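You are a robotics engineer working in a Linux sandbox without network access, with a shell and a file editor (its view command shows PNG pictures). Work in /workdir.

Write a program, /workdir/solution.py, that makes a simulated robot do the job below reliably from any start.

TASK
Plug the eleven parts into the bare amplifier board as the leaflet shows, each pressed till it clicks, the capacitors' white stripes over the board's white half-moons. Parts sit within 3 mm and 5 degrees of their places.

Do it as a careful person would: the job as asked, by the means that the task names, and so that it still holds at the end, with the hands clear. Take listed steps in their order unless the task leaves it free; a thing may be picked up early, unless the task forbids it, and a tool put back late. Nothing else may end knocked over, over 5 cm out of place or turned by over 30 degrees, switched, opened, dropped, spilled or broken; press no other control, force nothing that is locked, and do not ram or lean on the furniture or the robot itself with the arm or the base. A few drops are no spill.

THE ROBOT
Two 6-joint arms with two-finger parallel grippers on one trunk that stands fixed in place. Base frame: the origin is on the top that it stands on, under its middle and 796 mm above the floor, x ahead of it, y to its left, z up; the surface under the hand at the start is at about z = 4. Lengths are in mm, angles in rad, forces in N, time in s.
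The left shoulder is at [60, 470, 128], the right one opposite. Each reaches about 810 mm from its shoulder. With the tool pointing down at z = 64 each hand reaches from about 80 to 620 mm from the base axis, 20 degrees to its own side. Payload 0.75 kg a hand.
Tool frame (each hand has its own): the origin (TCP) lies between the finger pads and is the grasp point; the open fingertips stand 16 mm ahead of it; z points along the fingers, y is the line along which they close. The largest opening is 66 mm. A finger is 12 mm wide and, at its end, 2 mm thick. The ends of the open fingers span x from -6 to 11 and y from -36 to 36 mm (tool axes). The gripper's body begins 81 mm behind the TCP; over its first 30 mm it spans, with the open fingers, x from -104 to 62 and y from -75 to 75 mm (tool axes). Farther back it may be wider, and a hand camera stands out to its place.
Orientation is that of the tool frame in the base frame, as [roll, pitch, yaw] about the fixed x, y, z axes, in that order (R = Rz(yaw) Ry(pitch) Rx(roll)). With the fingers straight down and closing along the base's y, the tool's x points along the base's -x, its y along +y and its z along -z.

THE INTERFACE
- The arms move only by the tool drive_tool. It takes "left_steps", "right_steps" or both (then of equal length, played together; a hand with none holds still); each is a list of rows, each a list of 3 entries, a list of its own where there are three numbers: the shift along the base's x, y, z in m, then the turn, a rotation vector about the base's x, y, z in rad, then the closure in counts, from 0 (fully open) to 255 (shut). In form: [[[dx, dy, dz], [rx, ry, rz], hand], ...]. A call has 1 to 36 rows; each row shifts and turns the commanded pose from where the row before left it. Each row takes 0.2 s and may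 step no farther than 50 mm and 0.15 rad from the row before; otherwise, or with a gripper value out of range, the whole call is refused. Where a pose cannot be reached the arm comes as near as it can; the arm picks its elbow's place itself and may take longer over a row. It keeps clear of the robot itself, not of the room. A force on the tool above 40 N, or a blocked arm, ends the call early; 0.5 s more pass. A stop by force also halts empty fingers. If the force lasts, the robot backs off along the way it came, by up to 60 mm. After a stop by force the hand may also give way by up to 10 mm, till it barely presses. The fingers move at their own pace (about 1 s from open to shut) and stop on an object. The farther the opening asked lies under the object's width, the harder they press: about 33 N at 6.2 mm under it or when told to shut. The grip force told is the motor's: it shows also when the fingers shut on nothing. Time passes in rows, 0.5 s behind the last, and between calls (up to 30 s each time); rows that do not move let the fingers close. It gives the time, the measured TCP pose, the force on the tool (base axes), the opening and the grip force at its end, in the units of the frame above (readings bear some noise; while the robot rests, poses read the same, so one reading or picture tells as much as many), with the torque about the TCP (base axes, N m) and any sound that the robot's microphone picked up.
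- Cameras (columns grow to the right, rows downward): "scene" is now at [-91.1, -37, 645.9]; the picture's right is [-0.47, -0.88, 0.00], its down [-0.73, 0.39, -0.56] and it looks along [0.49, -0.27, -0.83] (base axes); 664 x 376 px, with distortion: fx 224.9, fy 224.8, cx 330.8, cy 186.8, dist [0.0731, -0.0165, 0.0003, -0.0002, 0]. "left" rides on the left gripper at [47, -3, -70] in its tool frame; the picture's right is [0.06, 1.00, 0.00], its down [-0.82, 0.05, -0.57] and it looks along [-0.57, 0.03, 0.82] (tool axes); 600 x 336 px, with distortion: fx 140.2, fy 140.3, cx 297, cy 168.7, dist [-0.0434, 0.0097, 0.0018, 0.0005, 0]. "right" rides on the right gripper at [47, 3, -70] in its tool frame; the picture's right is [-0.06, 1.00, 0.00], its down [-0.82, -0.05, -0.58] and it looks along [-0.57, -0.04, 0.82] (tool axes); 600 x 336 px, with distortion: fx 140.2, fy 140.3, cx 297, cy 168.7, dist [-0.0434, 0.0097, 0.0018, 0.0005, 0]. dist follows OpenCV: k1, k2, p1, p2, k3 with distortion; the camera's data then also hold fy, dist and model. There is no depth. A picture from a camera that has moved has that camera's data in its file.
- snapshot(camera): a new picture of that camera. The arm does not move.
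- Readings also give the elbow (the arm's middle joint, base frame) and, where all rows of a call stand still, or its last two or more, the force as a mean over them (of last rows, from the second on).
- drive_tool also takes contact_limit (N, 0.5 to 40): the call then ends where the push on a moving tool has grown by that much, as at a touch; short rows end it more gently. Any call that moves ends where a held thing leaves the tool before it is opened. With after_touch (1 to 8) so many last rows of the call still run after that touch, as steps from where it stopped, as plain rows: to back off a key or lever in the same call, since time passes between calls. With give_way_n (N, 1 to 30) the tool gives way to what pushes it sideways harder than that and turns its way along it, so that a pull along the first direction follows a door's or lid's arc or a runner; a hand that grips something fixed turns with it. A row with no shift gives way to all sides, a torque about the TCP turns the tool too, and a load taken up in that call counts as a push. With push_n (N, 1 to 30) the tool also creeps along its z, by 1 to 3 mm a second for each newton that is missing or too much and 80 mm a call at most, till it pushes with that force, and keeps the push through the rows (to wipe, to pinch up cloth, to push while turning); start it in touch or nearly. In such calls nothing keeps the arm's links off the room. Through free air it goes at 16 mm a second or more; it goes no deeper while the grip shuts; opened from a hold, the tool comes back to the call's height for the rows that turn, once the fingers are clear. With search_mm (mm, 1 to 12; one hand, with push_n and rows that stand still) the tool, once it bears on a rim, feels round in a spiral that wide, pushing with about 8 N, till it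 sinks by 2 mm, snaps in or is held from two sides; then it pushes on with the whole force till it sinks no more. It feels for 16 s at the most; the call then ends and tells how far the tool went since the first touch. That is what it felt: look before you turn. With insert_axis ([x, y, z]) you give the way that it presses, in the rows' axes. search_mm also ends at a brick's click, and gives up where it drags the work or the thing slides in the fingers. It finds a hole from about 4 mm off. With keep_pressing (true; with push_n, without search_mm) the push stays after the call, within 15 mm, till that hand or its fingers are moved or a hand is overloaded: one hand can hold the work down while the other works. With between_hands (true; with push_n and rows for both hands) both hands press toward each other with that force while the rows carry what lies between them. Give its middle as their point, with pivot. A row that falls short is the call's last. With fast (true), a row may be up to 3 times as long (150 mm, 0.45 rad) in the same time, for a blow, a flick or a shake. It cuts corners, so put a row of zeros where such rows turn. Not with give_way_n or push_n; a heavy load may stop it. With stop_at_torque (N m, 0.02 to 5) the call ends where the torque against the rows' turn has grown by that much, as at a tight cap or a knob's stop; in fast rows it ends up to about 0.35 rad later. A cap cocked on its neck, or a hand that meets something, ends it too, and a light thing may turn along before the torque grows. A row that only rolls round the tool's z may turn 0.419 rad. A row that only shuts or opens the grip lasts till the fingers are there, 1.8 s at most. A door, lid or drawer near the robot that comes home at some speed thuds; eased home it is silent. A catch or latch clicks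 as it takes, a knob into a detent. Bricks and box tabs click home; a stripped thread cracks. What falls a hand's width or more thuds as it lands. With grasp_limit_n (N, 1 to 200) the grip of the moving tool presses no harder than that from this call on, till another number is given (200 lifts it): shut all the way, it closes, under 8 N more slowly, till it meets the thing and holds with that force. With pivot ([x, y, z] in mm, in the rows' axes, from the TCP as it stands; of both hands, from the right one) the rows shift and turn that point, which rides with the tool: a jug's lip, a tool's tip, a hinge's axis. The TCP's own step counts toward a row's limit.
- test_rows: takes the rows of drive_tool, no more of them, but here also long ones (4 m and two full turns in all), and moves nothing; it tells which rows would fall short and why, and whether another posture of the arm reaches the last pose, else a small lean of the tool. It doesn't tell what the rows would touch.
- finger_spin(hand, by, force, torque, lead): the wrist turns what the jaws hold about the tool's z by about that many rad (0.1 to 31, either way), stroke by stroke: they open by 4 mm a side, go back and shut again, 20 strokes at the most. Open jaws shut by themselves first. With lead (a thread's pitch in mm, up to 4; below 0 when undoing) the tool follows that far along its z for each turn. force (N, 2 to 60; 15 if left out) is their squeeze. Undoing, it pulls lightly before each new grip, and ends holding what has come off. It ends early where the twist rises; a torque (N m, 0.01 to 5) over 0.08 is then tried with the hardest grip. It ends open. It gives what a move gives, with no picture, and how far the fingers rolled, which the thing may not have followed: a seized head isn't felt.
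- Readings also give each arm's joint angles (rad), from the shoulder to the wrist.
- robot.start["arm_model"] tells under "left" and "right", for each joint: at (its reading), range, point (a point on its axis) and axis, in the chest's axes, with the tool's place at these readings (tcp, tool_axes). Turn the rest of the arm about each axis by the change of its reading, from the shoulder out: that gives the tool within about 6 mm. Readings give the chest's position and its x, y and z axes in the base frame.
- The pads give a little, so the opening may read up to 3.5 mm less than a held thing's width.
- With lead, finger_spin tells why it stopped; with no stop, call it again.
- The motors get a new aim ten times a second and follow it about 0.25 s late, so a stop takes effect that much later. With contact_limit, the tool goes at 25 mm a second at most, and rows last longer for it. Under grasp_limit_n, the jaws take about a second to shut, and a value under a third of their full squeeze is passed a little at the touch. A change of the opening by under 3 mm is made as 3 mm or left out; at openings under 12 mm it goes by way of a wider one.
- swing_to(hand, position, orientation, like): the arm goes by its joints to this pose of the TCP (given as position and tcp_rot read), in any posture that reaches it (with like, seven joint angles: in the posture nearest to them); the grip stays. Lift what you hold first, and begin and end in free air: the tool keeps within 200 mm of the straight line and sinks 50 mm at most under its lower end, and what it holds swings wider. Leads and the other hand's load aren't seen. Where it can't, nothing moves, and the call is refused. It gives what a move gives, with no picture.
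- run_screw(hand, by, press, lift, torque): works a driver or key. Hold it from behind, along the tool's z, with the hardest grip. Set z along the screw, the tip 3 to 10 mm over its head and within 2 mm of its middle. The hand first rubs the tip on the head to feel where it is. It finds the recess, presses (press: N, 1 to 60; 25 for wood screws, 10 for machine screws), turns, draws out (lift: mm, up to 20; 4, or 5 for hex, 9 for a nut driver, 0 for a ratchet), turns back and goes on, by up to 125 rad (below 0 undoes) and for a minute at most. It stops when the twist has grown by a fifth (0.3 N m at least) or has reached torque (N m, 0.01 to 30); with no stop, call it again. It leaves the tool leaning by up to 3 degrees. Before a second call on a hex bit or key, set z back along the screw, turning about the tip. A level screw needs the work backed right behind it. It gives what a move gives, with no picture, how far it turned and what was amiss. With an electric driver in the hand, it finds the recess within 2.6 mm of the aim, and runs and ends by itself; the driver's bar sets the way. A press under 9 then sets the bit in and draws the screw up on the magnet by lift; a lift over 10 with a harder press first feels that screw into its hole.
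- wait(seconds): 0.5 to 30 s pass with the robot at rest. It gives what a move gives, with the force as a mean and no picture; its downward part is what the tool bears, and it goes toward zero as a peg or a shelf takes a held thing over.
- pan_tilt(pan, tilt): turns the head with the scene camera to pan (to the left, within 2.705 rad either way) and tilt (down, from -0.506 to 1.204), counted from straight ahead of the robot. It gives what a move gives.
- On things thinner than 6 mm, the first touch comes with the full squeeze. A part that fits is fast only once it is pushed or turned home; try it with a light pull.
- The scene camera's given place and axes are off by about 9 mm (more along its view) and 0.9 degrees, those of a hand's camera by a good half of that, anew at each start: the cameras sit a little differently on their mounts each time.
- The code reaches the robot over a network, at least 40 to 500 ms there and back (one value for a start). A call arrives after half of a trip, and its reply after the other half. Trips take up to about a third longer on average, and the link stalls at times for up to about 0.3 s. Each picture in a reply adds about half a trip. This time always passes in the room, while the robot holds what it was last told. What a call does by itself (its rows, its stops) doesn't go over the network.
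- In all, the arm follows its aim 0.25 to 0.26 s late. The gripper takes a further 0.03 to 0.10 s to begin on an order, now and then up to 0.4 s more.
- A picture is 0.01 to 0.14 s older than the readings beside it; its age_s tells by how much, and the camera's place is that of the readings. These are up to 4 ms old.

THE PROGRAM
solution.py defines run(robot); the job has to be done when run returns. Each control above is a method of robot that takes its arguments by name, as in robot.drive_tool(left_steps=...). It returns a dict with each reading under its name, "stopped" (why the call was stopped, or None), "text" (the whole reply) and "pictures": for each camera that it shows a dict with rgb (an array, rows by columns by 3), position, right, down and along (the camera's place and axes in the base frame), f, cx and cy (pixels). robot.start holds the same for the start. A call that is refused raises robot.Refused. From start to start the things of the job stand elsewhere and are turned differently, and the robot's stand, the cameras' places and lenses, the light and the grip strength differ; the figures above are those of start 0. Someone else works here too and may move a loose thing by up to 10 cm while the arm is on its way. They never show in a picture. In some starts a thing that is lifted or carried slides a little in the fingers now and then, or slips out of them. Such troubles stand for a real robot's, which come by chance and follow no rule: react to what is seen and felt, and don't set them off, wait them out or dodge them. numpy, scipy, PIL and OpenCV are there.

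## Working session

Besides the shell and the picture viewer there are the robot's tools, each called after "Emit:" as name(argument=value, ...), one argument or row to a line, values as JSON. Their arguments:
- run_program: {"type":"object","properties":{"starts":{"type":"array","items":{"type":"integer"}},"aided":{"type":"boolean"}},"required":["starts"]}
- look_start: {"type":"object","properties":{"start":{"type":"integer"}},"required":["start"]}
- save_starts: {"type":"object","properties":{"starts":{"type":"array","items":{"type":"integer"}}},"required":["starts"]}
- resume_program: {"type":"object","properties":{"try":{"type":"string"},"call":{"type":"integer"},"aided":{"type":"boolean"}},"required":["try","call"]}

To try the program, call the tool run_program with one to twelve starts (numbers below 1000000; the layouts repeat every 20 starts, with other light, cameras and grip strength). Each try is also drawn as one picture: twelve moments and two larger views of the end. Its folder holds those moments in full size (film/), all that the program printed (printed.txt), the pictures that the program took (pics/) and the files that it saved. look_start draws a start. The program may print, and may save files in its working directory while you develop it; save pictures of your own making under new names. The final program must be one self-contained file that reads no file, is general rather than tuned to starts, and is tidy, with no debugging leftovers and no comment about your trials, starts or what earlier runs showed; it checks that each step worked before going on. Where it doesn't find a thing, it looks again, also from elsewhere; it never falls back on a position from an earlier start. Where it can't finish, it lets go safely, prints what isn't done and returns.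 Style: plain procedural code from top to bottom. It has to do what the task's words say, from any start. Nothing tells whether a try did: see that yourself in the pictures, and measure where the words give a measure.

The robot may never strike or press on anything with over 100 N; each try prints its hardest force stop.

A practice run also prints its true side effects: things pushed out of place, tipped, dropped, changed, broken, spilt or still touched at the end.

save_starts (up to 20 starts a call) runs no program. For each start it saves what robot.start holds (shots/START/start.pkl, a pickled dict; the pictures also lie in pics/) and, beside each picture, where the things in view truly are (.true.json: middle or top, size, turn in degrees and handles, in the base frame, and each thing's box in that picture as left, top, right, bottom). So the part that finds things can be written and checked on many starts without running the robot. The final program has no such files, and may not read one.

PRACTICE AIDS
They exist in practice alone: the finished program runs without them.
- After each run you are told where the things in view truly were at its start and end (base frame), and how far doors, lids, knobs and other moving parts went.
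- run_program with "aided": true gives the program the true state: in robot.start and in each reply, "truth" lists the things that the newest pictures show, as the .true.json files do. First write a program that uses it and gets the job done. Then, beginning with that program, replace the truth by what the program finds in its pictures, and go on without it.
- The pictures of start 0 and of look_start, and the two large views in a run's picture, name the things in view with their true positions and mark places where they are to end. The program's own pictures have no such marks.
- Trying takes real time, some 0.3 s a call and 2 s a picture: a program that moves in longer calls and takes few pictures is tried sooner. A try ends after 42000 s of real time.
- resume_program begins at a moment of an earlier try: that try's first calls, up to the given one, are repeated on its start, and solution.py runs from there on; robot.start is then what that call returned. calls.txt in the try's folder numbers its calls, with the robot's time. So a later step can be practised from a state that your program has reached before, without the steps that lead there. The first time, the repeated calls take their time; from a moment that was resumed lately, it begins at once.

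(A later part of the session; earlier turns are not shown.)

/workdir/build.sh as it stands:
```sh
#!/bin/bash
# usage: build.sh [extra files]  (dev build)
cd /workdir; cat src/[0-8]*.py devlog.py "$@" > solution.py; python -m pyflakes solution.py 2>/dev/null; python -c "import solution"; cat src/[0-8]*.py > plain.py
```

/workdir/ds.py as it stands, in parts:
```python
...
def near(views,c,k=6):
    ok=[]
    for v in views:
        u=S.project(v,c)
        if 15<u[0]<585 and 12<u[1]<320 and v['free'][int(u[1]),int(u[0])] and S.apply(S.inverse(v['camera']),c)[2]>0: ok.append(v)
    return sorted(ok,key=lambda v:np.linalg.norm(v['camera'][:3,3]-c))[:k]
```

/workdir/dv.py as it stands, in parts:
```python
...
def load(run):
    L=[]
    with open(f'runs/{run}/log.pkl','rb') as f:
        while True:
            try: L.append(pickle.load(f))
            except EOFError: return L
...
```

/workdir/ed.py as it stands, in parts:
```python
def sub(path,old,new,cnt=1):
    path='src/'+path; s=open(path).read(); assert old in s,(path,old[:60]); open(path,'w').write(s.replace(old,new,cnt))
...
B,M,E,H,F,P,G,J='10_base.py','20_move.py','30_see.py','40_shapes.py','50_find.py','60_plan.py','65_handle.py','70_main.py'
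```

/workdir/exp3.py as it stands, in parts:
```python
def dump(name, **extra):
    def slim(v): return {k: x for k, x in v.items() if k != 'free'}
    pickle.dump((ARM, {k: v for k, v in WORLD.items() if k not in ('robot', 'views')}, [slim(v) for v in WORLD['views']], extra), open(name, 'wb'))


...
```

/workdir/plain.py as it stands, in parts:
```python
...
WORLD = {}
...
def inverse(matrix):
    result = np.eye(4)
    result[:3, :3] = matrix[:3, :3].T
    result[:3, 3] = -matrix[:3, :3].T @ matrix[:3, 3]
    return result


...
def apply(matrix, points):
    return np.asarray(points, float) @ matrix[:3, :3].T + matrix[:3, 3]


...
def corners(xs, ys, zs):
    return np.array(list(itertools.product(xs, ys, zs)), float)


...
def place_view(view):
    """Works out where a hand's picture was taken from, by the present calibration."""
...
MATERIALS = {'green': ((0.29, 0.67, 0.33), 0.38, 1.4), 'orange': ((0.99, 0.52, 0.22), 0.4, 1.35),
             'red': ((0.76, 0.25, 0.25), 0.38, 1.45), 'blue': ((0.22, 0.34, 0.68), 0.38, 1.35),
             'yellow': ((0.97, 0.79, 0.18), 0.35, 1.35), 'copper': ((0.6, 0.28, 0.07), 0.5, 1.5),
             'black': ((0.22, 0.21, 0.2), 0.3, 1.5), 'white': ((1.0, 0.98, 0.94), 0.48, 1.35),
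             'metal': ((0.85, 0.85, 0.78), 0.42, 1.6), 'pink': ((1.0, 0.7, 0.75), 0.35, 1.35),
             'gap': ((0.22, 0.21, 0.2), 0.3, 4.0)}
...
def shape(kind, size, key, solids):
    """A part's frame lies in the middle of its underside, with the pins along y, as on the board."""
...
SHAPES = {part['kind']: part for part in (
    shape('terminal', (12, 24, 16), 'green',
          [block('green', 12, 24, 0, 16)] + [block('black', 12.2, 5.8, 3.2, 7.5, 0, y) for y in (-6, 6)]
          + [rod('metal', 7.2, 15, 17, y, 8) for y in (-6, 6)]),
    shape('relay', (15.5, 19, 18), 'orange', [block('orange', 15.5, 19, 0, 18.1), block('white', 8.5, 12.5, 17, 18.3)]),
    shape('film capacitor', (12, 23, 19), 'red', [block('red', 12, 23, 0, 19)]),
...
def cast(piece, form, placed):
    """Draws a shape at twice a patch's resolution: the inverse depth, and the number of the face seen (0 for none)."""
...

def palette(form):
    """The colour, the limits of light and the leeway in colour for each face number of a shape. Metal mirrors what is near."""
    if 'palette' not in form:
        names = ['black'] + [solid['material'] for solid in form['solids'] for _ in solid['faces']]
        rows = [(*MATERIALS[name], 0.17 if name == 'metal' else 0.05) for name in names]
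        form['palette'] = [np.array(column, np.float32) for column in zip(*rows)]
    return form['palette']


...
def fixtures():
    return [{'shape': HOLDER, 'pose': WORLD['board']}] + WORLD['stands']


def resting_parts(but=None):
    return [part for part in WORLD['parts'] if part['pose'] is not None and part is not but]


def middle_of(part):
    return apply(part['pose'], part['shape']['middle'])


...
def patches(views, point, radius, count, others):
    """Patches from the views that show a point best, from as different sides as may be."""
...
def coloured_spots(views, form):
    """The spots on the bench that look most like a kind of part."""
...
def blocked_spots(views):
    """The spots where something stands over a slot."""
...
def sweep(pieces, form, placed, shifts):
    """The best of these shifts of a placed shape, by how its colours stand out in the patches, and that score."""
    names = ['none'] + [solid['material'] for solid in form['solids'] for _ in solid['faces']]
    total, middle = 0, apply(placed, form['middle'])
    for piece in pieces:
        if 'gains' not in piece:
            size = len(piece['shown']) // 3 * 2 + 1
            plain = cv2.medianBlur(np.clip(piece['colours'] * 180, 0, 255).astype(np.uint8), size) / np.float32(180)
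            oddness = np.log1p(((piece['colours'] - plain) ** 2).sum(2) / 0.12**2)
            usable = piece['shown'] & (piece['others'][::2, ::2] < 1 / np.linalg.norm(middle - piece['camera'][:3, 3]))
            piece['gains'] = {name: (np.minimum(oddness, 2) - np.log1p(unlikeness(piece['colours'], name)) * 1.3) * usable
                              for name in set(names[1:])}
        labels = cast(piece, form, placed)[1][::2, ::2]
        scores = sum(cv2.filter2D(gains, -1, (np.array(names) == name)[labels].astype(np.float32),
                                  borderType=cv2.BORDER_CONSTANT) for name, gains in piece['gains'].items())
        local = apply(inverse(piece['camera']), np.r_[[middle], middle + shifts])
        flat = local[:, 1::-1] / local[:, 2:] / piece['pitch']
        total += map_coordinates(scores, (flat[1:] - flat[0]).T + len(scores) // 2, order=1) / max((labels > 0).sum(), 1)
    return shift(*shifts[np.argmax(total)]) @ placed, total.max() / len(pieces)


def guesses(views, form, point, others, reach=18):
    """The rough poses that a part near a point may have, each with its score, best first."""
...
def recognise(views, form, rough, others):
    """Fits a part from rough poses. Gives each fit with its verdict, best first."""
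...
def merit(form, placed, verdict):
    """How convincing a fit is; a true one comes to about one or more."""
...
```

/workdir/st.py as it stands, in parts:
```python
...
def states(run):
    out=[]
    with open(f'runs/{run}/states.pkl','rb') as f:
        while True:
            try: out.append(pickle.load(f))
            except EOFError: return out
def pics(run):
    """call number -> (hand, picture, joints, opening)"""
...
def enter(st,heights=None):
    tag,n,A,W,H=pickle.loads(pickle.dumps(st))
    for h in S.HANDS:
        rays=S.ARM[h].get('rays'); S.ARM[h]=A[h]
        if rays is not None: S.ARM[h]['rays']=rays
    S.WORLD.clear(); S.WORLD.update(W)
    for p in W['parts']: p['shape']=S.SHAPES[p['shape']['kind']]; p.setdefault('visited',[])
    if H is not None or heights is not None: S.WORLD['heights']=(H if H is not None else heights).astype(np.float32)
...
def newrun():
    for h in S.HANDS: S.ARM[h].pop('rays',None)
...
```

```bash
cd /workdir; cat > u6.py <<'E'
from st import *
import sys,time
from scipy.ndimage import map_coordinates
O=pickle.load(open('cool2.pkl','rb')); form=S.SHAPES['cooler']
def ribbing(pieces,form,placed,shifts,sig=1.5,clip=0.08):
    gaps=np.array([False]+[s['material']=='gap' for s in form['solids'] for _ in s['faces']],np.float32)
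    total,middle=0,S.apply(placed,form['middle'])
    for piece in pieces:
        dark=cv2.GaussianBlur(cv2.resize(gaps[S.cast(piece,form,placed)[1]],piece['shown'].shape,interpolation=cv2.INTER_AREA),(0,0),0.6)
        grey=np.log(piece['colours'].mean(2)+0.05).astype(np.float32)
        pattern=cv2.GaussianBlur(dark,(0,0),sig)-dark
        ripple=np.tanh((grey-cv2.GaussianBlur(grey,(0,0),sig))/clip)*piece['shown']
        scores=cv2.filter2D(ripple.astype(np.float32),-1,pattern,borderType=cv2.BORDER_CONSTANT)/(abs(pattern).sum()+1e-6)
        local=S.apply(S.inverse(piece['camera']),np.r_[[middle],middle+shifts]); flat=local[:,1::-1]/local[:,2:]/piece['pitch']
        total=total+map_coordinates(scores,(flat[1:]-flat[0]).T+len(scores)//2,order=1)
    return total/len(pieces)
if __name__=='__main__':
  for kind,s,n,pieces,prior,spreads,starts,slack,tr in O:
    if kind!=sys.argv[1]: continue
    if kind=='R':
        g=np.arange(-12,12.1,0.25); sh=S.corners(g,g,[0]); sc=ribbing(pieces,form,prior,sh).reshape(len(g),len(g))
        pk=np.argwhere((sc==cv2.dilate(sc,np.ones((9,9),np.uint8)))); pk=sorted(map(tuple,pk),key=lambda p:-sc[p])
        print(s,n,tr[:2],' '.join('[%.1f %.1f] %.2f'%(g[p[0]],g[p[1]],sc[p]) for p in pk[:3]))
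    else:
        a=spreads[6,:3]/np.linalg.norm(spreads[6,:3]); g=np.arange(-10,10.1,0.25); sc=ribbing(pieces,form,prior,g[:,None]*a)
        pk=[i for i in np.argsort(-sc) if sc[i]==sc[max(0,i-4):i+5].max()]
        print(s,n,'side' if abs(prior[1,1])<.5 else 'face',tr[:3],' '.join('[%.1f] %.2f'%(g[i],sc[i]) for i in pk[:3]))
E
python3 u6.py R | sed -E 's/ +/ /g'
```

```text
100 471 [-3. -1.5] [-3.2 -0.5] 0.70 [1.5 -1.2] 0.52 [-7.5 -1.0] 0.49
100 481 [-0.3 -0.9] [0.0 0.0] 0.75 [4.5 1.0] 0.59 [-4.2 -0.2] 0.57
100 483 [-0.2 -0.6] [-0.2 -0.5] 0.76 [-5.0 -0.2] 0.61 [4.2 -1.0] 0.61
103 471 [-4.2 -1.4] [-4.2 -2.0] 0.68 [0.0 -2.0] 0.54 [-8.5 -2.2] 0.43
103 479 [-0.2 0.5] [0.8 -0.5] 0.54 [0.5 1.0] 0.50 [-4.0 0.0] 0.43
103 481 [-0.4 0.4] [0.0 0.0] 0.56 [4.8 0.5] 0.44 [4.8 -1.2] 0.44
104 663 [ 0.1 -0.3] [0.5 1.0] 0.69 [0.8 -0.5] 0.68 [5.2 -0.2] 0.59
104 665 [ 0.1 -0.3] [0.0 0.0] 0.81 [4.8 -0.5] 0.61 [4.5 1.0] 0.60
105 352 [-4.6 -0.7] [-1.2 -0.5] 0.63 [-5.8 0.2] 0.47 [3.2 0.5] 0.47
105 354 [-4.2 -0.5] [-0.8 0.2] 0.64 [4.2 -0.8] 0.55 [-5.2 0.2] 0.47
109 545 [-2.4 0.1] [0.0 0.0] 0.66 [5.0 -0.5] 0.51 [-4.2 -0.2] 0.47
109 547 [-2.7 -0. ] [0.2 0.5] 0.64 [0.5 -0.8] 0.62 [5.0 0.5] 0.56
110 469 [-3.5 -0.4] [0.2 0.5] 0.70 [5.0 -0.2] 0.59 [-4.0 0.0] 0.56
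110 471 [-3.4 -0.5] [0.0 0.0] 0.78 [4.8 -0.2] 0.64 [-4.5 0.2] 0.50
111 578 [-7.1 -0.5] [-2.5 -1.0] 0.72 [1.8 -0.8] 0.61 [-7.2 -0.8] 0.58
111 580 [-6.4 -0.3] [-1.0 -0.2] 0.73 [3.8 0.0] 0.66 [-5.5 0.0] 0.51
114 334 [-2.9 -0.3] [0.8 -0.5] 0.74 [-3.8 0.5] 0.56 [5.2 0.2] 0.53
114 336 [-2.9 -0.5] [0.0 0.0] 0.78 [4.8 0.0] 0.64 [-4.5 0.0] 0.55
115 363 [ 1.3 -0. ] [-1.0 -2.2] 0.78 [3.5 -2.8] 0.62 [-5.5 -2.2] 0.57
115 365 [ 1.8 -0. ] [-0.8 0.2] 0.76 [4.2 0.0] 0.63 [-5.0 0.0] 0.57
116 414 [-4. -0.9] [-3.5 -0.5] 0.69 [-8.0 -0.8] 0.51 [1.2 -2.0] 0.51
116 424 [-0.6 0.1] [-0.5 -1.0] 0.71 [-0.8 0.8] 0.69 [-5.0 -1.0] 0.58
116 426 [-0.3 0.2] [-0.2 -0.5] 0.75 [-5.2 0.0] 0.62 [4.0 0.0] 0.57
118 368 [ 0.8 -0.2] [-0.8 0.5] 0.74 [-5.2 -0.5] 0.55 [4.0 -0.2] 0.54
118 370 [ 0.5 -0.5] [0.2 0.5] 0.74 [5.0 0.5] 0.65 [-4.2 0.8] 0.57
119 383 [-3.4 -2.5] [-4.8 -3.0] 0.74 [-0.2 -2.8] 0.66 [4.0 -3.0] 0.48
119 391 [1.6 0.1] [-0.2 -0.5] 0.77 [4.2 -0.2] 0.65 [-5.2 0.5] 0.62
119 393 [1.2 0.1] [0.0 0.0] 0.84 [4.8 -0.5] 0.69 [-4.2 -0.2] 0.65
120 436 [-1.2 -1. ] [0.5 0.8] 0.77 [5.2 0.2] 0.65 [-4.0 0.0] 0.62
120 438 [-1.2 -0.9] [0.0 0.0] 0.80 [4.8 0.0] 0.69 [-4.5 0.2] 0.56
123 717 [-6. -2.] [-4.5 -2.8] 0.65 [0.0 -2.0] 0.65 [4.5 -2.0] 0.53
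123 725 [-1.4 0.2] [0.0 0.0] 0.50 [0.2 -1.5] 0.50 [4.8 -0.2] 0.45
123 727 [-1.6 0. ] [0.0 0.0] 0.55 [0.0 -2.0] 0.48 [4.8 0.8] 0.45
124 435 [ 2.7 -0.1] [-1.5 1.0] 0.72 [2.8 1.5] 0.68 [-6.0 1.5] 0.56
124 437 [10.7 0.2] [2.5 -0.2] 0.77 [7.2 0.0] 0.64 [-2.0 -0.5] 0.60
127 390 [ 0.1 -0.5] [2.2 0.5] 0.77 [6.8 1.2] 0.66 [-2.2 -0.2] 0.55
127 392 [ 0.2 -0.2] [2.0 0.2] 0.79 [6.8 0.2] 0.64 [-2.2 -1.0] 0.59
128 472 [ -5.6 -19.7] [9.2 -10.2] 0.07 [4.0 0.2] 0.05 [12.0 12.0] 0.05
128 533 [3.5 0.4] [1.2 0.5] 0.60 [6.0 -0.8] 0.49 [-3.2 -0.5] 0.48
128 535 [3.5 0.4] [0.0 0.0] 0.70 [-4.5 0.5] 0.51 [4.8 -0.2] 0.49
129 450 [-6.2 -2.7] [-5.0 -2.5] 0.69 [-0.5 -3.2] 0.60 [-9.2 -3.2] 0.53
129 460 [-1.4 0.4] [0.0 0.0] 0.83 [-4.8 0.0] 0.68 [4.5 0.0] 0.63
129 462 [-1.3 0.4] [0.0 0.0] 0.78 [4.2 0.0] 0.62 [-4.8 -0.8] 0.62
130 481 [ 3.1 -0.4] [-0.5 -1.0] 0.76 [4.0 -1.2] 0.61 [-5.0 -1.0] 0.55
130 483 [ 7.2 -0.5] [6.5 0.2] 0.76 [11.2 0.5] 0.59 [2.2 0.2] 0.58
131 458 [-4.5 -0.6] [-1.8 -1.5] 0.75 [2.8 -1.0] 0.59 [-6.0 -1.8] 0.50
131 460 [-4.8 -0.7] [2.8 -0.2] 0.71 [7.0 0.2] 0.66 [-2.0 -0.2] 0.59
134 442 [-2.4 -0.2] [0.0 0.0] 0.78 [4.5 0.2] 0.58 [-4.2 0.0] 0.56
134 444 [-2.5 -0.1] [0.0 0.0] 0.80 [5.0 -0.2] 0.66 [9.2 0.0] 0.53
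135 385 [2.7 0.5] [0.8 -0.5] 0.75 [5.2 0.0] 0.58 [-3.5 -1.0] 0.55
135 387 [ 2.8 -0. ] [0.0 0.0] 0.77 [4.2 1.0] 0.67 [-4.5 0.2] 0.57
136 397 [-0.4 0.1] [0.2 0.5] 0.72 [5.2 0.0] 0.60 [-4.2 -0.2] 0.56
136 399 [-0.6 -0.3] [0.2 0.5] 0.78 [5.0 0.0] 0.63 [-4.2 1.0] 0.52
137 302 [-5.6 -0.8] [0.0 0.0] 0.78 [4.8 1.0] 0.59 [-4.2 -0.2] 0.54
137 304 [-5.5 -0.7] [0.0 0.0] 0.81 [4.8 -0.2] 0.68 [-4.2 -1.0] 0.52
```

```bash
cd /workdir; python3 u6.py G | sed -E 's/ +/ /g' | awk '{printf "%s | ", $0; if(NR%2==0) print ""}'
```

```text
100 487 face [ 0.1 -0. 0.3] [0.5] 0.47 [5.0] 0.40 [-4.0] 0.36 | 100 490 face [ 0.4 -0.3 -0.3] [4.8] 0.54 [0.0] 0.54 [9.8] 0.49 | 
100 494 face [ 0. 0.3 -0. ] [0.8] 0.54 [5.5] 0.49 [10.0] 0.41 | 103 485 side [-0.4 0.7 0.7] [-9.0] 0.23 [-5.5] 0.23 [-7.2] 0.22 | 
103 488 side [ 0.3 -0.4 0.1] [0.0] 0.46 [1.8] 0.43 [3.8] 0.38 | 103 492 side [0.2 4.7 0. ] [-2.0] 0.31 [0.0] 0.31 [2.0] 0.28 | 
103 508 side [0.4 0.3 0.3] [5.5] 0.43 [7.5] 0.40 [-1.8] 0.15 | 103 511 side [0.6 0.5 0.3] [0.0] 0.44 [1.8] 0.39 [10.0] 0.16 | 
103 515 side [ 0.2 -3.7 -0. ] [0.0] 0.29 [-1.8] 0.29 [2.0] 0.28 | 103 531 side [-0.3 0. 0.2] [-4.0] 0.41 [-5.8] 0.41 [-2.0] 0.35 | 
103 534 side [ 0.4 -0.1 0.2] [0.0] 0.45 [10.0] 0.17 | 103 538 side [0.9 3.9 0. ] [-2.0] 0.35 [0.0] 0.33 [2.0] 0.27 | 
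103 554 side [1.1 0.1 0.3] [3.8] 0.43 [5.5] 0.42 [-5.2] 0.20 | 103 557 side [ 0.6 0.4 -0.4] [0.0] 0.44 [-9.2] 0.15 [10.0] 0.15 | 
103 561 side [0.4 4.9 0. ] [-1.8] 0.33 [0.0] 0.31 [2.0] 0.26 | 103 577 side [-0. 0.2 0. ] [5.5] 0.44 [-5.2] 0.09 [-8.2] 0.07 | 
104 669 face [-0.4 -0.6 -0. ] [0.0] 0.54 [4.2] 0.46 [9.2] 0.33 | 104 671 face [-0.2 -0.5 -0.4] [0.5] 0.49 [5.0] 0.47 [-4.0] 0.37 | 
104 675 face [ 0.3 -0.3 -0. ] [5.2] 0.54 [0.8] 0.53 [9.8] 0.41 | 105 359 face [-2.9 -0.9 0.1] [-0.2] 0.45 [4.0] 0.44 [-4.5] 0.31 | 
105 361 face [-0.9 -1. -0.6] [0.8] 0.53 [5.5] 0.50 [-3.8] 0.37 | 105 365 face [-0.2 -0.6 -0. ] [0.8] 0.54 [5.5] 0.52 [-3.8] 0.37 | 
109 551 face [-1.7 0.1 1.1] [0.0] 0.53 [4.2] 0.42 [9.2] 0.34 | 109 553 face [-1.6 -0.1 -2.3] [-1.5] 0.53 [3.0] 0.47 [-6.0] 0.35 | 
109 557 face [-0.3 -0.5 -0. ] [1.5] 0.53 [6.5] 0.49 [-3.0] 0.38 | 110 475 face [-2.8 -0.6 0.6] [0.0] 0.55 [4.5] 0.44 [-4.0] 0.36 | 
110 478 face [-1.2 -0.3 -0.1] [0.5] 0.54 [5.2] 0.53 [9.8] 0.48 | 110 482 face [-0.6 -0.2 -0. ] [0.8] 0.54 [5.2] 0.54 [-4.0] 0.40 | 
111 584 face [-6.9 -0.3 1.4] [0.0] 0.57 [5.0] 0.50 [9.5] 0.38 | 111 586 face [-1.8 -1. 0.7] [5.0] 0.56 [0.8] 0.55 [10.0] 0.45 | 
111 590 face [-1.6 -0. -0. ] [0.0] 0.58 [5.0] 0.54 [-4.0] 0.42 | 114 340 face [-2.9 -0.8 0.2] [0.0] 0.52 [4.8] 0.50 [9.8] 0.38 | 
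114 343 face [-0.3 -0.8 -0. ] [0.8] 0.51 [5.0] 0.45 [-3.8] 0.40 | 114 347 face [-0.6 0.3 -0. ] [0.8] 0.50 [4.8] 0.48 [-3.8] 0.39 | 
115 370 face [ 2.3 -0.4 0.5] [0.0] 0.50 [4.5] 0.42 [-4.8] 0.33 | 115 372 face [ 0.3 0.4 -0.8] [0.8] 0.53 [5.0] 0.48 [-4.0] 0.38 | 
115 376 face [ 0.4 0.6 -0. ] [0.8] 0.56 [5.2] 0.51 [-3.5] 0.39 | 116 430 face [-0.5 -0.2 0.3] [0.0] 0.54 [4.8] 0.48 [9.8] 0.43 | 
116 433 face [0.1 0.1 0.3] [0.0] 0.56 [4.5] 0.50 [-4.2] 0.38 | 116 437 face [ 0.2 0.2 -0. ] [0.0] 0.52 [4.5] 0.46 [-4.2] 0.37 | 
118 374 face [ 0.4 -0.4 -0.5] [0.0] 0.55 [4.8] 0.47 [-4.5] 0.34 | 118 376 face [-0.8 -0.3 -0.2] [0.5] 0.50 [4.8] 0.50 [-3.8] 0.40 | 
118 380 face [ 0.6 0. -0. ] [0.8] 0.57 [5.5] 0.53 [-3.8] 0.41 | 119 397 face [ 1.3 -0.1 0. ] [5.2] 0.53 [0.5] 0.48 [10.0] 0.43 | 
119 400 face [ 0.2 0.1 -0.1] [0.0] 0.55 [4.8] 0.49 [9.8] 0.40 | 119 404 face [ 0.2 0.2 -0. ] [0.8] 0.53 [5.2] 0.51 [-3.5] 0.40 | 
120 442 face [-1.1 -1. 0.8] [0.0] 0.54 [-3.8] 0.45 [4.0] 0.30 | 120 444 face [-1. -0.4 -0.2] [-0.5] 0.55 [-4.0] 0.52 [-8.0] 0.42 | 
120 448 face [ 0. 0.2 -0. ] [0.8] 0.59 [5.0] 0.51 [-3.8] 0.43 | 123 731 side [-1.6 0.7 0.9] [5.0] 0.18 [1.8] 0.17 [8.2] 0.13 | 
123 734 side [-0.4 -0.7 0.4] [0.0] 0.50 [-8.2] 0.17 [-10.0] 0.16 | 123 738 side [ 0.2 -0.1 0. ] [-1.8] 0.35 [0.0] 0.35 [2.0] 0.32 | 
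124 441 face [11. -0.1 0.3] [-5.2] 0.48 [-1.8] 0.41 [-9.0] 0.34 | 124 443 face [-6.5 0.1 -2.7] [-5.8] 0.50 [-2.0] 0.44 [-9.0] 0.32 | 
124 447 face [-3.6 0.7 0. ] [2.2] 0.61 [6.5] 0.57 [-2.2] 0.45 | 127 396 face [-2.1 -0.9 -0.5] [-2.0] 0.55 [-5.8] 0.46 [1.5] 0.38 | 
127 398 face [-2.4 0.1 -3.4] [0.8] 0.48 [4.2] 0.45 [-2.8] 0.39 | 127 404 face [ 0.9 0.1 -0. ] [2.5] 0.54 [-1.8] 0.53 [7.2] 0.41 | 
128 539 face [ 4.2 -0.1 -0.9] [0.0] 0.47 [-4.2] 0.41 [-8.5] 0.32 | 128 542 face [ 1.1 0.8 -1. ] [-0.5] 0.45 [-4.8] 0.42 [3.5] 0.35 | 
128 546 face [ 1.3 0.9 -0. ] [0.2] 0.44 [5.0] 0.40 [9.8] 0.33 | 129 467 face [-1.3 1. 0.1] [-0.5] 0.51 [-4.5] 0.45 [3.2] 0.34 | 
129 470 face [-0.5 0.1 0.3] [0.0] 0.52 [-4.0] 0.45 [3.8] 0.35 | 129 474 face [ 0.4 -0.4 -0. ] [0.0] 0.58 [4.5] 0.52 [9.2] 0.40 | 
130 487 face [ 7.5 -0. 0.7] [-5.2] 0.45 [-1.5] 0.38 [-8.5] 0.38 | 130 489 face [-14.6 0.2 1.5] [-2.2] 0.40 [-5.5] 0.30 [0.8] 0.27 | 
130 494 face [-16.6 0.8 0. ] [7.5] 0.38 [3.5] 0.29 [-0.8] 0.20 | 130 510 face [-19.1 0.6 0.4] [8.2] 0.38 [4.0] 0.27 [0.0] 0.20 | 
130 513 face [-19.1 0.8 0.9] [7.8] 0.25 [3.5] 0.15 [-9.2] 0.10 | 130 517 face [-19.3 1.1 0. ] [7.0] 0.29 [3.0] 0.13 [-8.5] 0.12 | 
130 640 face [-0.2 -0.3 -0.1] [0.0] 0.53 [-4.5] 0.42 [4.5] 0.37 | 130 644 face [-0.1 0.7 -0. ] [0.0] 0.53 [4.8] 0.43 [-4.8] 0.37 | 
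131 464 face [-6.6 -0.7 0.2] [-1.5] 0.52 [-5.8] 0.49 [-9.5] 0.40 | 131 466 face [-2. -1.4 -0.3] [0.0] 0.60 [-4.0] 0.50 [-8.0] 0.43 | 
131 470 face [-0.8 -0.1 -0. ] [0.8] 0.55 [5.2] 0.52 [-3.5] 0.41 | 134 448 face [-3.1 -0.8 0.9] [0.0] 0.54 [-3.8] 0.43 [3.8] 0.31 | 
134 450 face [-0.7 -0.2 -0.2] [-4.2] 0.51 [-0.5] 0.50 [3.5] 0.35 | 134 454 face [-0.6 0.1 -0. ] [5.2] 0.55 [0.8] 0.50 [9.8] 0.47 | 
135 392 face [ 2.6 -0.5 0.4] [0.0] 0.54 [-4.0] 0.47 [-7.8] 0.33 | 135 395 face [ 1.1 -0.7 -0.1] [-0.8] 0.53 [-4.2] 0.50 [3.5] 0.40 | 
135 399 face [ 1.1 0.6 -0. ] [0.8] 0.54 [5.0] 0.53 [-3.8] 0.41 | 136 403 face [-0.5 -0.1 -0.6] [0.0] 0.56 [-4.0] 0.46 [-7.8] 0.36 | 
136 405 face [-0.6 0.6 0.2] [-0.5] 0.53 [-4.2] 0.51 [3.5] 0.42 | 136 409 face [ 0.4 -0.4 -0. ] [5.0] 0.52 [0.2] 0.51 [-4.0] 0.43 | 
137 308 face [-5.6 -0.9 0.7] [0.0] 0.51 [-4.2] 0.48 [-8.0] 0.37 | 137 310 face [-1.5 -0.9 -0.4] [-0.8] 0.56 [-4.2] 0.55 [3.5] 0.41 | 
137 314 face [-0.8 -1.2 -0. ] [5.2] 0.59 [0.8] 0.56 [9.8] 0.46 | 
```

```bash
cd /workdir; cat r3.py; cat devlog.py; cat ed.py
```

```text
from st import *
import sys,time
run,k,x,y=sys.argv[1].split(':'); ST=[s for s in states(run) if s[0]=='take_stock']; P=pics(run); st=ST[int(k)]; newrun(); enter(st)
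nxt=[s for s in states(run) if s[0]=='fill' and s[1]>=st[1]][0]
ns=[n for n in P if st[1]-90<n<=st[1]]
views=[view(P,n) for n in (ns if k=='0' else ns[-15:])]; enter(nxt if k=='0' else st)
part=[p for p in S.WORLD['parts'] if p['pose'] is None][0]; form=part['shape']; others=S.fixtures()+S.resting_parts(); Bi=S.inverse(S.WORLD['board'])
spots=S.coloured_spots(views,form); print(form['kind'],len(spots))
for i,sp in enumerate(spots[:6]+[S.apply(S.WORLD['board'],(float(x),float(y),0))]):
    t=time.time(); rough=S.guesses(views,form,sp,others)
    if not rough: continue
    fits=S.recognise(views,form,[p for p,_ in rough],others); T=Bi@fits[0][0]; v=fits[0][1]
    print(i,S.apply(Bi,sp).round(0),'%.2f'%rough[0][1],S.apply(T,form['middle']).round(0),T[:3,2],'merit %.2f'%S.merit(form,*fits[0]),v[:2]/v[2],v[2],'%.1fs'%(time.time()-t))
ps=S.patches(views,S.apply(fits[0][0],form['middle']),22,5,others); out=[]
for p in ps: out+=[cv2.resize(i,(200,200)) for i in model(p,form,fits[0][0])]
cv2.imwrite('k4.png',sheet(out,6)[...,::-1])


import pickle, time, traceback, sys as _sys
CAP = 1900
DEV = {'clock': 0, 'n': 0, 'depth': 0}
class Logged:
    def __init__(s,robot):
        s.r=robot; s.start=robot.start; s.Refused=robot.Refused; s.f=open('log.pkl','wb')
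    def __getattr__(s,n):
        def call(**k):
            o=getattr(s.r,n)(**k); DEV['n']+=1; DEV['clock']=o.get('clock',DEV['clock']); DEV['last']=o
            pickle.dump((n,k,dict(o)),s.f); s.f.flush()
            h='left' if 'left_steps' in k else 'right'
            if DEV['clock']>CAP: raise KeyboardInterrupt
            if o.get('stopped') or o.get('heard'): note('   !!',h,o.get('heard'),str(o.get('stopped'))[:110],o.get('the %s tool went since the first touch'%h,''))
            elif 'search_mm' in k: note('   !! search ended',o.get('the %s tool went since the first touch'%h,''))
            return o
        return call
def note(*a):
    with open('trace.txt','a') as f: print('%3d %6.1f'%(DEV['n'],DEV['clock']),' '*DEV['depth'],*a,file=f)
def brief(x):
    if isinstance(x,np.ndarray) and x.shape==(4,4): return 'T%s/%d/%d'%(x[:3,3].round(1),np.degrees(np.arccos(np.clip(x[2,2],-1,1))),heading(x))
    if isinstance(x,np.ndarray): return str(x.round(2)) if x.size<8 else 'arr'
    if isinstance(x,dict):
        if 'site' in x and 'shape' in x: return x['shape']['kind'][:5]+'@'+(brief(x['pose']) if x['pose'] is not None else 'None')+('' if x.get('sure') else '?')
        if 'remaining' in x: return x['kind']+brief(place_pose(x))
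        if 'grasp' in x: return 'plan(%.2f %s w%.0f)'%(x['cost'],x['hand'],x['width'])
        if 'text' in x: return ''
        return 'view' if 'rgb' in x else 'dict'
    if isinstance(x,(list,tuple)): return '['+' '.join(brief(y) for y in x[:3])+']' if len(x)<4 else '[%d]'%len(x)
    if isinstance(x,(float,np.floating)): return '%.2f'%x
    return str(x)
def snap_state(tag):
    def slim(d): return {k:v for k,v in d.items() if k not in ('robot','rays','heights')}
    pickle.dump((tag,DEV['n'],{h:slim(ARM[h]) for h in HANDS},slim(WORLD),WORLD['heights'].astype(np.float16) if tag in('fill',) else None),DEV['states']); DEV['states'].flush()
def wrap(name,pre=False,extra=None,state=False):
    f=globals()[name]
    def g(*a,**k):
        if state: snap_state(name)
        if pre: note('>',name,*map(brief,a))
        before=extra(None,*a) if extra else None
        DEV['depth']+=1
        try: r=f(*a,**k)
        except Exception:
            if name=='fill': note(traceback.format_exc())
            raise
        finally: DEV['depth']-=1
        note('<' if pre else '-',name,*(map(brief,a) if not pre else ()),'=',brief(r),extra([before],*a) if extra else '')
        return r
    globals()[name]=g
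def delta(a,b): t=twist(b@inverse(a)); return '%s %s'%((b[:3,3]-a[:3,3]).round(1),np.degrees(t[3:]).round(1))
WORDS={'terminal':'terminal','relay':'relay','film capacitor':'film','choke':'choke','blue capacitor':'short blue','tall capacitor':'tall','cooler':'cooling','transformer':'transformer'}
def truth(part,T):
    try:
        tr=DEV['last'].get('truth')
        if not tr: return ''
        things=tr if isinstance(tr,list) else tr['things']
        for t in things:
            if 'bare amp' in t['name']: DEV['off']=np.array(t['centre'])+(0,0,9)-WORLD['board'][:3,3]
        mid=apply(T,(0,0,(part['shape']['size'][2]-6)/2))+DEV.get('off',0)
        c=[t for t in things if WORDS[part['shape']['kind']] in t['name']]
        if not c: return 'TR none'
        t=min(c,key=lambda t:np.linalg.norm(np.array(t['centre'])-mid))
        return 'TR d%s yaw %.0f (%.0f) tilt %s/%.0f'%((np.array(t['centre'])-mid).round(1),(t['yaw']+90-heading(T)+90)%180-90,t['yaw'],t['tilt'],np.degrees(np.arccos(np.clip(T[2,2],-1,1))))
    except Exception as e: return 'TRERR '+repr(e)+str(tr)[:200]
def x_grip(b,h,*a):
    p=ARM[h]['held']
    return p['in hand'].copy() if b is None else delta(b[0],p['in hand'])+' op %.1f '%ARM[h]['opening']+DEV.get('verdict','')+' '+truth(p,tool_pose(h)@p['in hand'])
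def x_refit(b,p,*a): return p['pose'].copy() if b is None else (delta(b[0],p['pose']) +truth(p,p['pose']) if p['pose'] is not None else '')+DEV.get('verdict','')
def x_board(b,*a): return WORLD['board'].copy() if b is None else delta(b[0],WORLD['board'])
def x_stand(b,s,*a): return s['pose'].copy() if b is None else delta(b[0],s['pose'])
def x_tool(b,h,point,*a):
    if b is None: return apply(tool_pose(h),point)
    return 'moved %s F %s yaw %.1f Mz %.2f'%((apply(tool_pose(h),point)-b[0]).round(1),DEV['last'][h+'_force'],heading(tool_pose(h)),ARM[h]['torque'])
def x_poke(b,h,place,off,*a):
    if b is None: return ARM[h]['held']
    T=tool_pose(h); Pl=place_pose(place); tx=(inverse(Pl)@T)[:2,0]
    return 'z %.1f F %s toolx %s'%((T@b[0]['in hand'])[2,3]-Pl[2,3],DEV['last'][h+'_force'],tx.round(1))
_lower=lower
def lower(h,goal,height,depth):
    r=_lower(h,goal,height,depth)
    if depth!=1 or ARM[h]['held'] is None: note('  lower miss',(apply(tool_pose(h),CONTACT)-apply(goal,CONTACT)).round(1),DEV['last'][h+'_force'])
    return r
def x_open(b,h,*a): return '' if b is None else 'op %.1f'%ARM[h]['opening']
def x_part(b,p,*a): return '' if b is None else brief(p)+' merit %.2f'%p.get('merit',0)
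def x_stock(b,*a): return '' if b is None else ''.join('\n           '+brief(p)+' %.2f'%p.get('merit',0) for p in WORLD['parts'] if not p['fast'])
_match=match
def match(*a,**k):
    r=_match(*a,**k); v=r[1]; DEV['verdict0']=DEV.get('verdict',''); DEV['verdict']=' g%.2f m%.2f n%d'%(v[0]/max(v[2],1),v[1]/max(v[2],1),v[2]); return r
_travel=travel
def travel(hand,goal,*a):
    r=_travel(hand,goal,*a)
    if not r: note('   travel failed',hand,brief(goal))
    return r
wrap('fill',True,state=True); wrap('pick',True,state=True); wrap('put',True,state=True); wrap('press_on_top',True); wrap('look_round',True,state=True); wrap('inspect',False,x_part,True); wrap('set_aside',True); wrap('shove',True)
wrap('measure_grip',extra=x_grip,state=True); wrap('refit',extra=x_refit,state=True); wrap('track_board',extra=x_board,state=True); wrap('track_stand',extra=x_stand,state=True)
wrap('bear',extra=x_tool); wrap('work_in'); wrap('anchored'); wrap('poke',extra=x_poke); wrap('plan'); wrap('take_stock',extra=x_stock,state=True); wrap('set_opening',extra=x_open);  wrap('locate_board')
job=run
def run(robot):
    np.set_printoptions(precision=2,suppress=True,linewidth=200)
    DEV['states']=open('states.pkl','wb'); t=time.process_time()
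    try: job(Logged(robot))
    except KeyboardInterrupt: print('cap')
    except Exception: note(traceback.format_exc()); print(traceback.format_exc()[-300:])
    note('cpu',time.process_time()-t); print('fast',sum(p['fast'] for p in WORLD['parts']),int(DEV['clock']))
def sub(path,old,new,cnt=1):
    path='src/'+path; s=open(path).read(); assert old in s,(path,old[:60]); open(path,'w').write(s.replace(old,new,cnt))
def cut(path,start,end,new):
    path='src/'+path; s=open(path).read(); a=s.index(start); b=len(s) if end is None else s.index(end,a); open(path,'w').write(s[:a]+new+s[b:])
B,M,E,H,F,P,G,J='10_base.py','20_move.py','30_see.py','40_shapes.py','50_find.py','60_plan.py','65_handle.py','70_main.py'
```

```bash
cd /workdir; cat > p10.py <<'E'
from ed import *
sub(H,'''def palette(form):
    """The colour, the limits of light and the leeway in colour for each face number of a shape. Metal mirrors what is near."""
    if 'palette' not in form:
        names = ['black'] + [solid['material'] for solid in form['solids'] for _ in solid['faces']]
        rows = [(*MATERIALS[name], 0.17 if name == 'metal' else 0.05) for name in names]
        form['palette'] = [np.array(column, np.float32) for column in zip(*rows)]
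    return form['palette']
''','''def materials(form):
    """The material of each face number of a shape."""
    return np.array(['none'] + [solid['material'] for solid in form['solids'] for _ in solid['faces']])


def palette(form):
    """The colour, the limits of light and the leeway in colour for each face number of a shape. Metal mirrors what is near."""
    if 'palette' not in form:
        rows = [(*MATERIALS.get(name, MATERIALS['black']), 0.17 if name == 'metal' else 0.05) for name in materials(form)]
        form['palette'] = [np.array(column, np.float32) for column in zip(*rows)]
    return form['palette']


def ribbing(piece, form, labels):
    """How plainly the dark gaps between the cooler's fins show in a patch, for each shift of its drawing."""
    gaps = cv2.resize(np.float32(materials(form) == 'gap')[labels], piece['shown'].shape, interpolation=cv2.INTER_AREA)
    pattern = cv2.GaussianBlur(gaps, (0, 0), 1.6) - cv2.GaussianBlur(gaps, (0, 0), 0.6)
    grey = np.log(piece['colours'].mean(2) + 0.05)
    ripple = np.tanh((grey - cv2.GaussianBlur(grey, (0, 0), 1.5)) / 0.08) * piece['shown']
    return cv2.filter2D(np.float32(ripple), -1, pattern, borderType=cv2.BORDER_CONSTANT) / (abs(pattern).sum() + 1)


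def shifted(piece, scores, point, shifts):
    """Reads from a map over the shifts of a drawing in a patch what belongs to these shifts of a point in space."""
    local = apply(inverse(piece['camera']), np.r_[[point], point + shifts])
    flat = local[:, 1::-1] / local[:, 2:] / piece['pitch']
    return map_coordinates(scores, (flat[1:] - flat[0]).T + len(scores) // 2, order=1)
''')
sub(F,'''    names = ['none'] + [solid['material'] for solid in form['solids'] for _ in solid['faces']]
    total, middle = 0, apply(placed, form['middle'])
''','''    names, total, middle = materials(form), 0, apply(placed, form['middle'])
''')
sub(F,"(np.array(names) == name)","(names == name)")
sub(F,'''        local = apply(inverse(piece['camera']), np.r_[[middle], middle + shifts])
        flat = local[:, 1::-1] / local[:, 2:] / piece['pitch']
        total += map_coordinates(scores, (flat[1:] - flat[0]).T + len(scores) // 2, order=1) / max((labels > 0).sum(), 1)
''','''        total += shifted(piece, scores, middle, shifts) / max((labels > 0).sum(), 1)
''')
E
python3 p10.py; ./build.sh; cat > u7.py <<'E'
from st import *
import sys,glob,time
OUT=[]
for d in sorted(glob.glob('runs/014_*')+glob.glob('runs/015_*')):
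    run=d[5:]; A=states(run); P=pics(run); newrun()
    st=[s for s in A if s[0]=='take_stock'][0]; nxt=[s for s in A if s[0]=='fill'][0]
    OUT.append((run,nxt,[P[n] for n in P if n<=st[1]]))
    pickle.dump(OUT[-1],open('v/stock_%s.pkl'%run[-3:],'wb')); OUT=[]
E
python3 u7.py; ls -la v/stock_100.pkl; cat > u8.py <<'E'
from st import *
import sys,glob,time
def rib(views,form,T,others):
    ps=S.patches(views,S.apply(T,form['middle']),np.linalg.norm(form['size'])/2+8,5,others); r=[]
    for p in ps:
        m=S.ribbing(p,form,S.cast(p,form,T)[1]); c=len(m)//2; r.append(m[c-2:c+3,c-2:c+3].max())
    return np.array(r)
for s in sys.argv[1].split(','):
    run,st,pp=pickle.load(open('v/stock_%s.pkl'%s,'rb')); newrun(); enter(st); views=[S.place_view(dict(p)) for p in pp]
    part=S.WORLD['parts'][-1]; was=part['pose']; part['pose']=None; form=part['shape']; others=S.fixtures()+S.resting_parts(); W=S.inverse(S.WORLD['stands'][1]['pose'])
    taken=[S.middle_of(o) for o in S.resting_parts()]
    spots=S.blocked_spots(views)+S.coloured_spots(views,form)[:4]; print(s,'was',None if was is None else (S.apply(W@was,form['middle']).round(0),was[2,2].round(1)))
    for sp in spots:
        if any(np.hypot(*(sp-q)[:2])<11 for q in taken): continue
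        rough=S.guesses(views,form,sp,others)
        if not rough or rough[0][1]<0.1: continue
        fits=S.recognise(views,form,[p for p,_ in rough],others); T,v=fits[0]
        print('   ',S.apply(W,sp)[:2].round(0),S.apply(W@T,form['middle']).round(0),T[2,2].round(1),'merit %.2f'%S.merit(form,T,v),rib(views,form,T,others))
E
(python3 u8.py 128,134,130 > o1.txt & python3 u8.py 124,123,100 > o2.txt; wait); cat o1.txt o2.txt
```

```text
-rw-r--r-- 1 agent agent 19598893 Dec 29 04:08 v/stock_100.pkl
128 was (array([ 33., -33.,  16.]), np.float64(-1.0))
    [ 33. 461.] [ 16. 477.  -2.] -0.1 merit -0.80 [0.15 0.13 0.04 0.09 0.04]
    [ 30. -54.] [ 32. -37.  16.] -1.0 merit 0.70 [0.13 0.02 0.13 0.29 0.02]
    [-134.  489.] [-135.  498.   -6.] -1.0 merit -1.82 [0.15 0.03 0.15 0.09 0.07]
    [-122.  -95.] [-126.  -78.  -11.] -0.1 merit 0.29 [0.05 0.15 0.22 0.19 0.12]
    [-54. 537.] [-56. 556.  -4.] 0.3 merit 0.23 [0.02 0.04 0.05]
    [ 39. -50.] [ 33. -33.  15.] -1.0 merit 0.78 [0.07 0.02 0.13 0.28 0.09]
134 was (array([ 47., -73.,   8.]), np.float64(0.2))
    [ 30. -56.] [ 47. -73.   6.] 0.2 merit 0.76 [0.04 0.02 0.14 0.24 0.04]
    [-134.  493.] [-137.  498.   -6.] -1.0 merit -1.86 [0.15 0.03 0.11 0.23 0.05]
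    [ 38. -51.] [ 50. -69.   6.] 0.2 merit 0.73 [0.04 0.04 0.13 0.29 0.08]
    [-127. -141.] [-134. -165.   -3.] -1.0 merit -1.51 [0.1  0.12 0.17]
    [-110. -113.] [-129. -111.   -8.] -0.0 merit -1.34 [0.11 0.12 0.15 0.16]
130 was (array([ 46., -71.,  15.]), np.float64(-1.0))
    [ 30. -54.] [ 39. -68.   8.] 0.1 merit 0.58 [0.04 0.09 0.1  0.11 0.17]
    [-133.  494.] [-136.  498.   -6.] -1.0 merit -2.40 [0.17 0.03 0.14 0.2  0.21]
    [ 73. 508.] [ 84. 515.   0.] -0.0 merit -0.34 [0.06 0.04 0.14 0.06 0.14]
    [ 44. -56.] [ 46. -71.  13.] -1.0 merit 0.76 [0.07 0.03 0.07 0.27 0.11]
    [ 27. 526.] [ 47. 510.   1.] -1.0 merit -0.56 [0.12 0.05 0.13 0.15 0.08]
124 was (array([ 31., -50.,  14.]), np.float64(1.0))
    [ 30. -56.] [ 31. -50.  13.] -1.0 merit 0.56 [0.1  0.41 0.12 0.17 0.37]
    [-136.  499.] [-136.  510.  -12.] 0.0 merit -2.52 [0.08 0.03 0.13 0.15]
    [ 39. -51.] [ 31. -50.  14.] 1.0 merit 1.60 [0.85 0.66 0.3  0.28 0.61]
    [-115. -101.] [-133. -118.   -6.] 0.1 merit -0.42 [0.08 0.04]
    [-94.  39.] [-77.  57.  -4.] 0.0 merit 0.75 [0.05 0.05 0.08 0.08 0.08]
123 was None
    [ 30. -54.] [ 32. -66.   9.] 0.0 merit 0.33 [0.   0.09 0.04 0.15 0.06]
    [-136.  484.] [-136.  495.  -12.] 0.1 merit -2.22 [0.09 0.07 0.15 0.09 0.1 ]
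    [-55. 533.] [-57. 549.   1.] -1.0 merit 0.13 [0.   0.04 0.05]
    [ 39. 535.] [ 58. 514.  -4.] 0.2 merit -0.54 [0.05 0.04 0.16 0.08]
    [-128.  -82.] [-130.  -83.   -7.] 0.1 merit -0.36 [0.13 0.17 0.1  0.26 0.07]
100 was (array([ 31., -51.,  14.]), np.float64(1.0))
    [ 30. -54.] [ 48. -66.   5.] -0.1 merit 0.77 [0.04 0.02 0.07 0.27 0.03]
    [-134.  493.] [-144.  495.  -12.] -0.1 merit -1.82 [0.   0.07 0.   0.07]
    [ 39. -53.] [ 46. -71.  12.] -1.0 merit 0.75 [0.05 0.03 0.18 0.19 0.18]
    [-113. -105.] [-130. -121.   -8.] -1.0 merit -0.60 [0.04 0.16]
    [ 72. 519.] [ 91. 517.   2.] -1.0 merit -0.12 [0.03 0.08 0.13 0.03 0.06]
```

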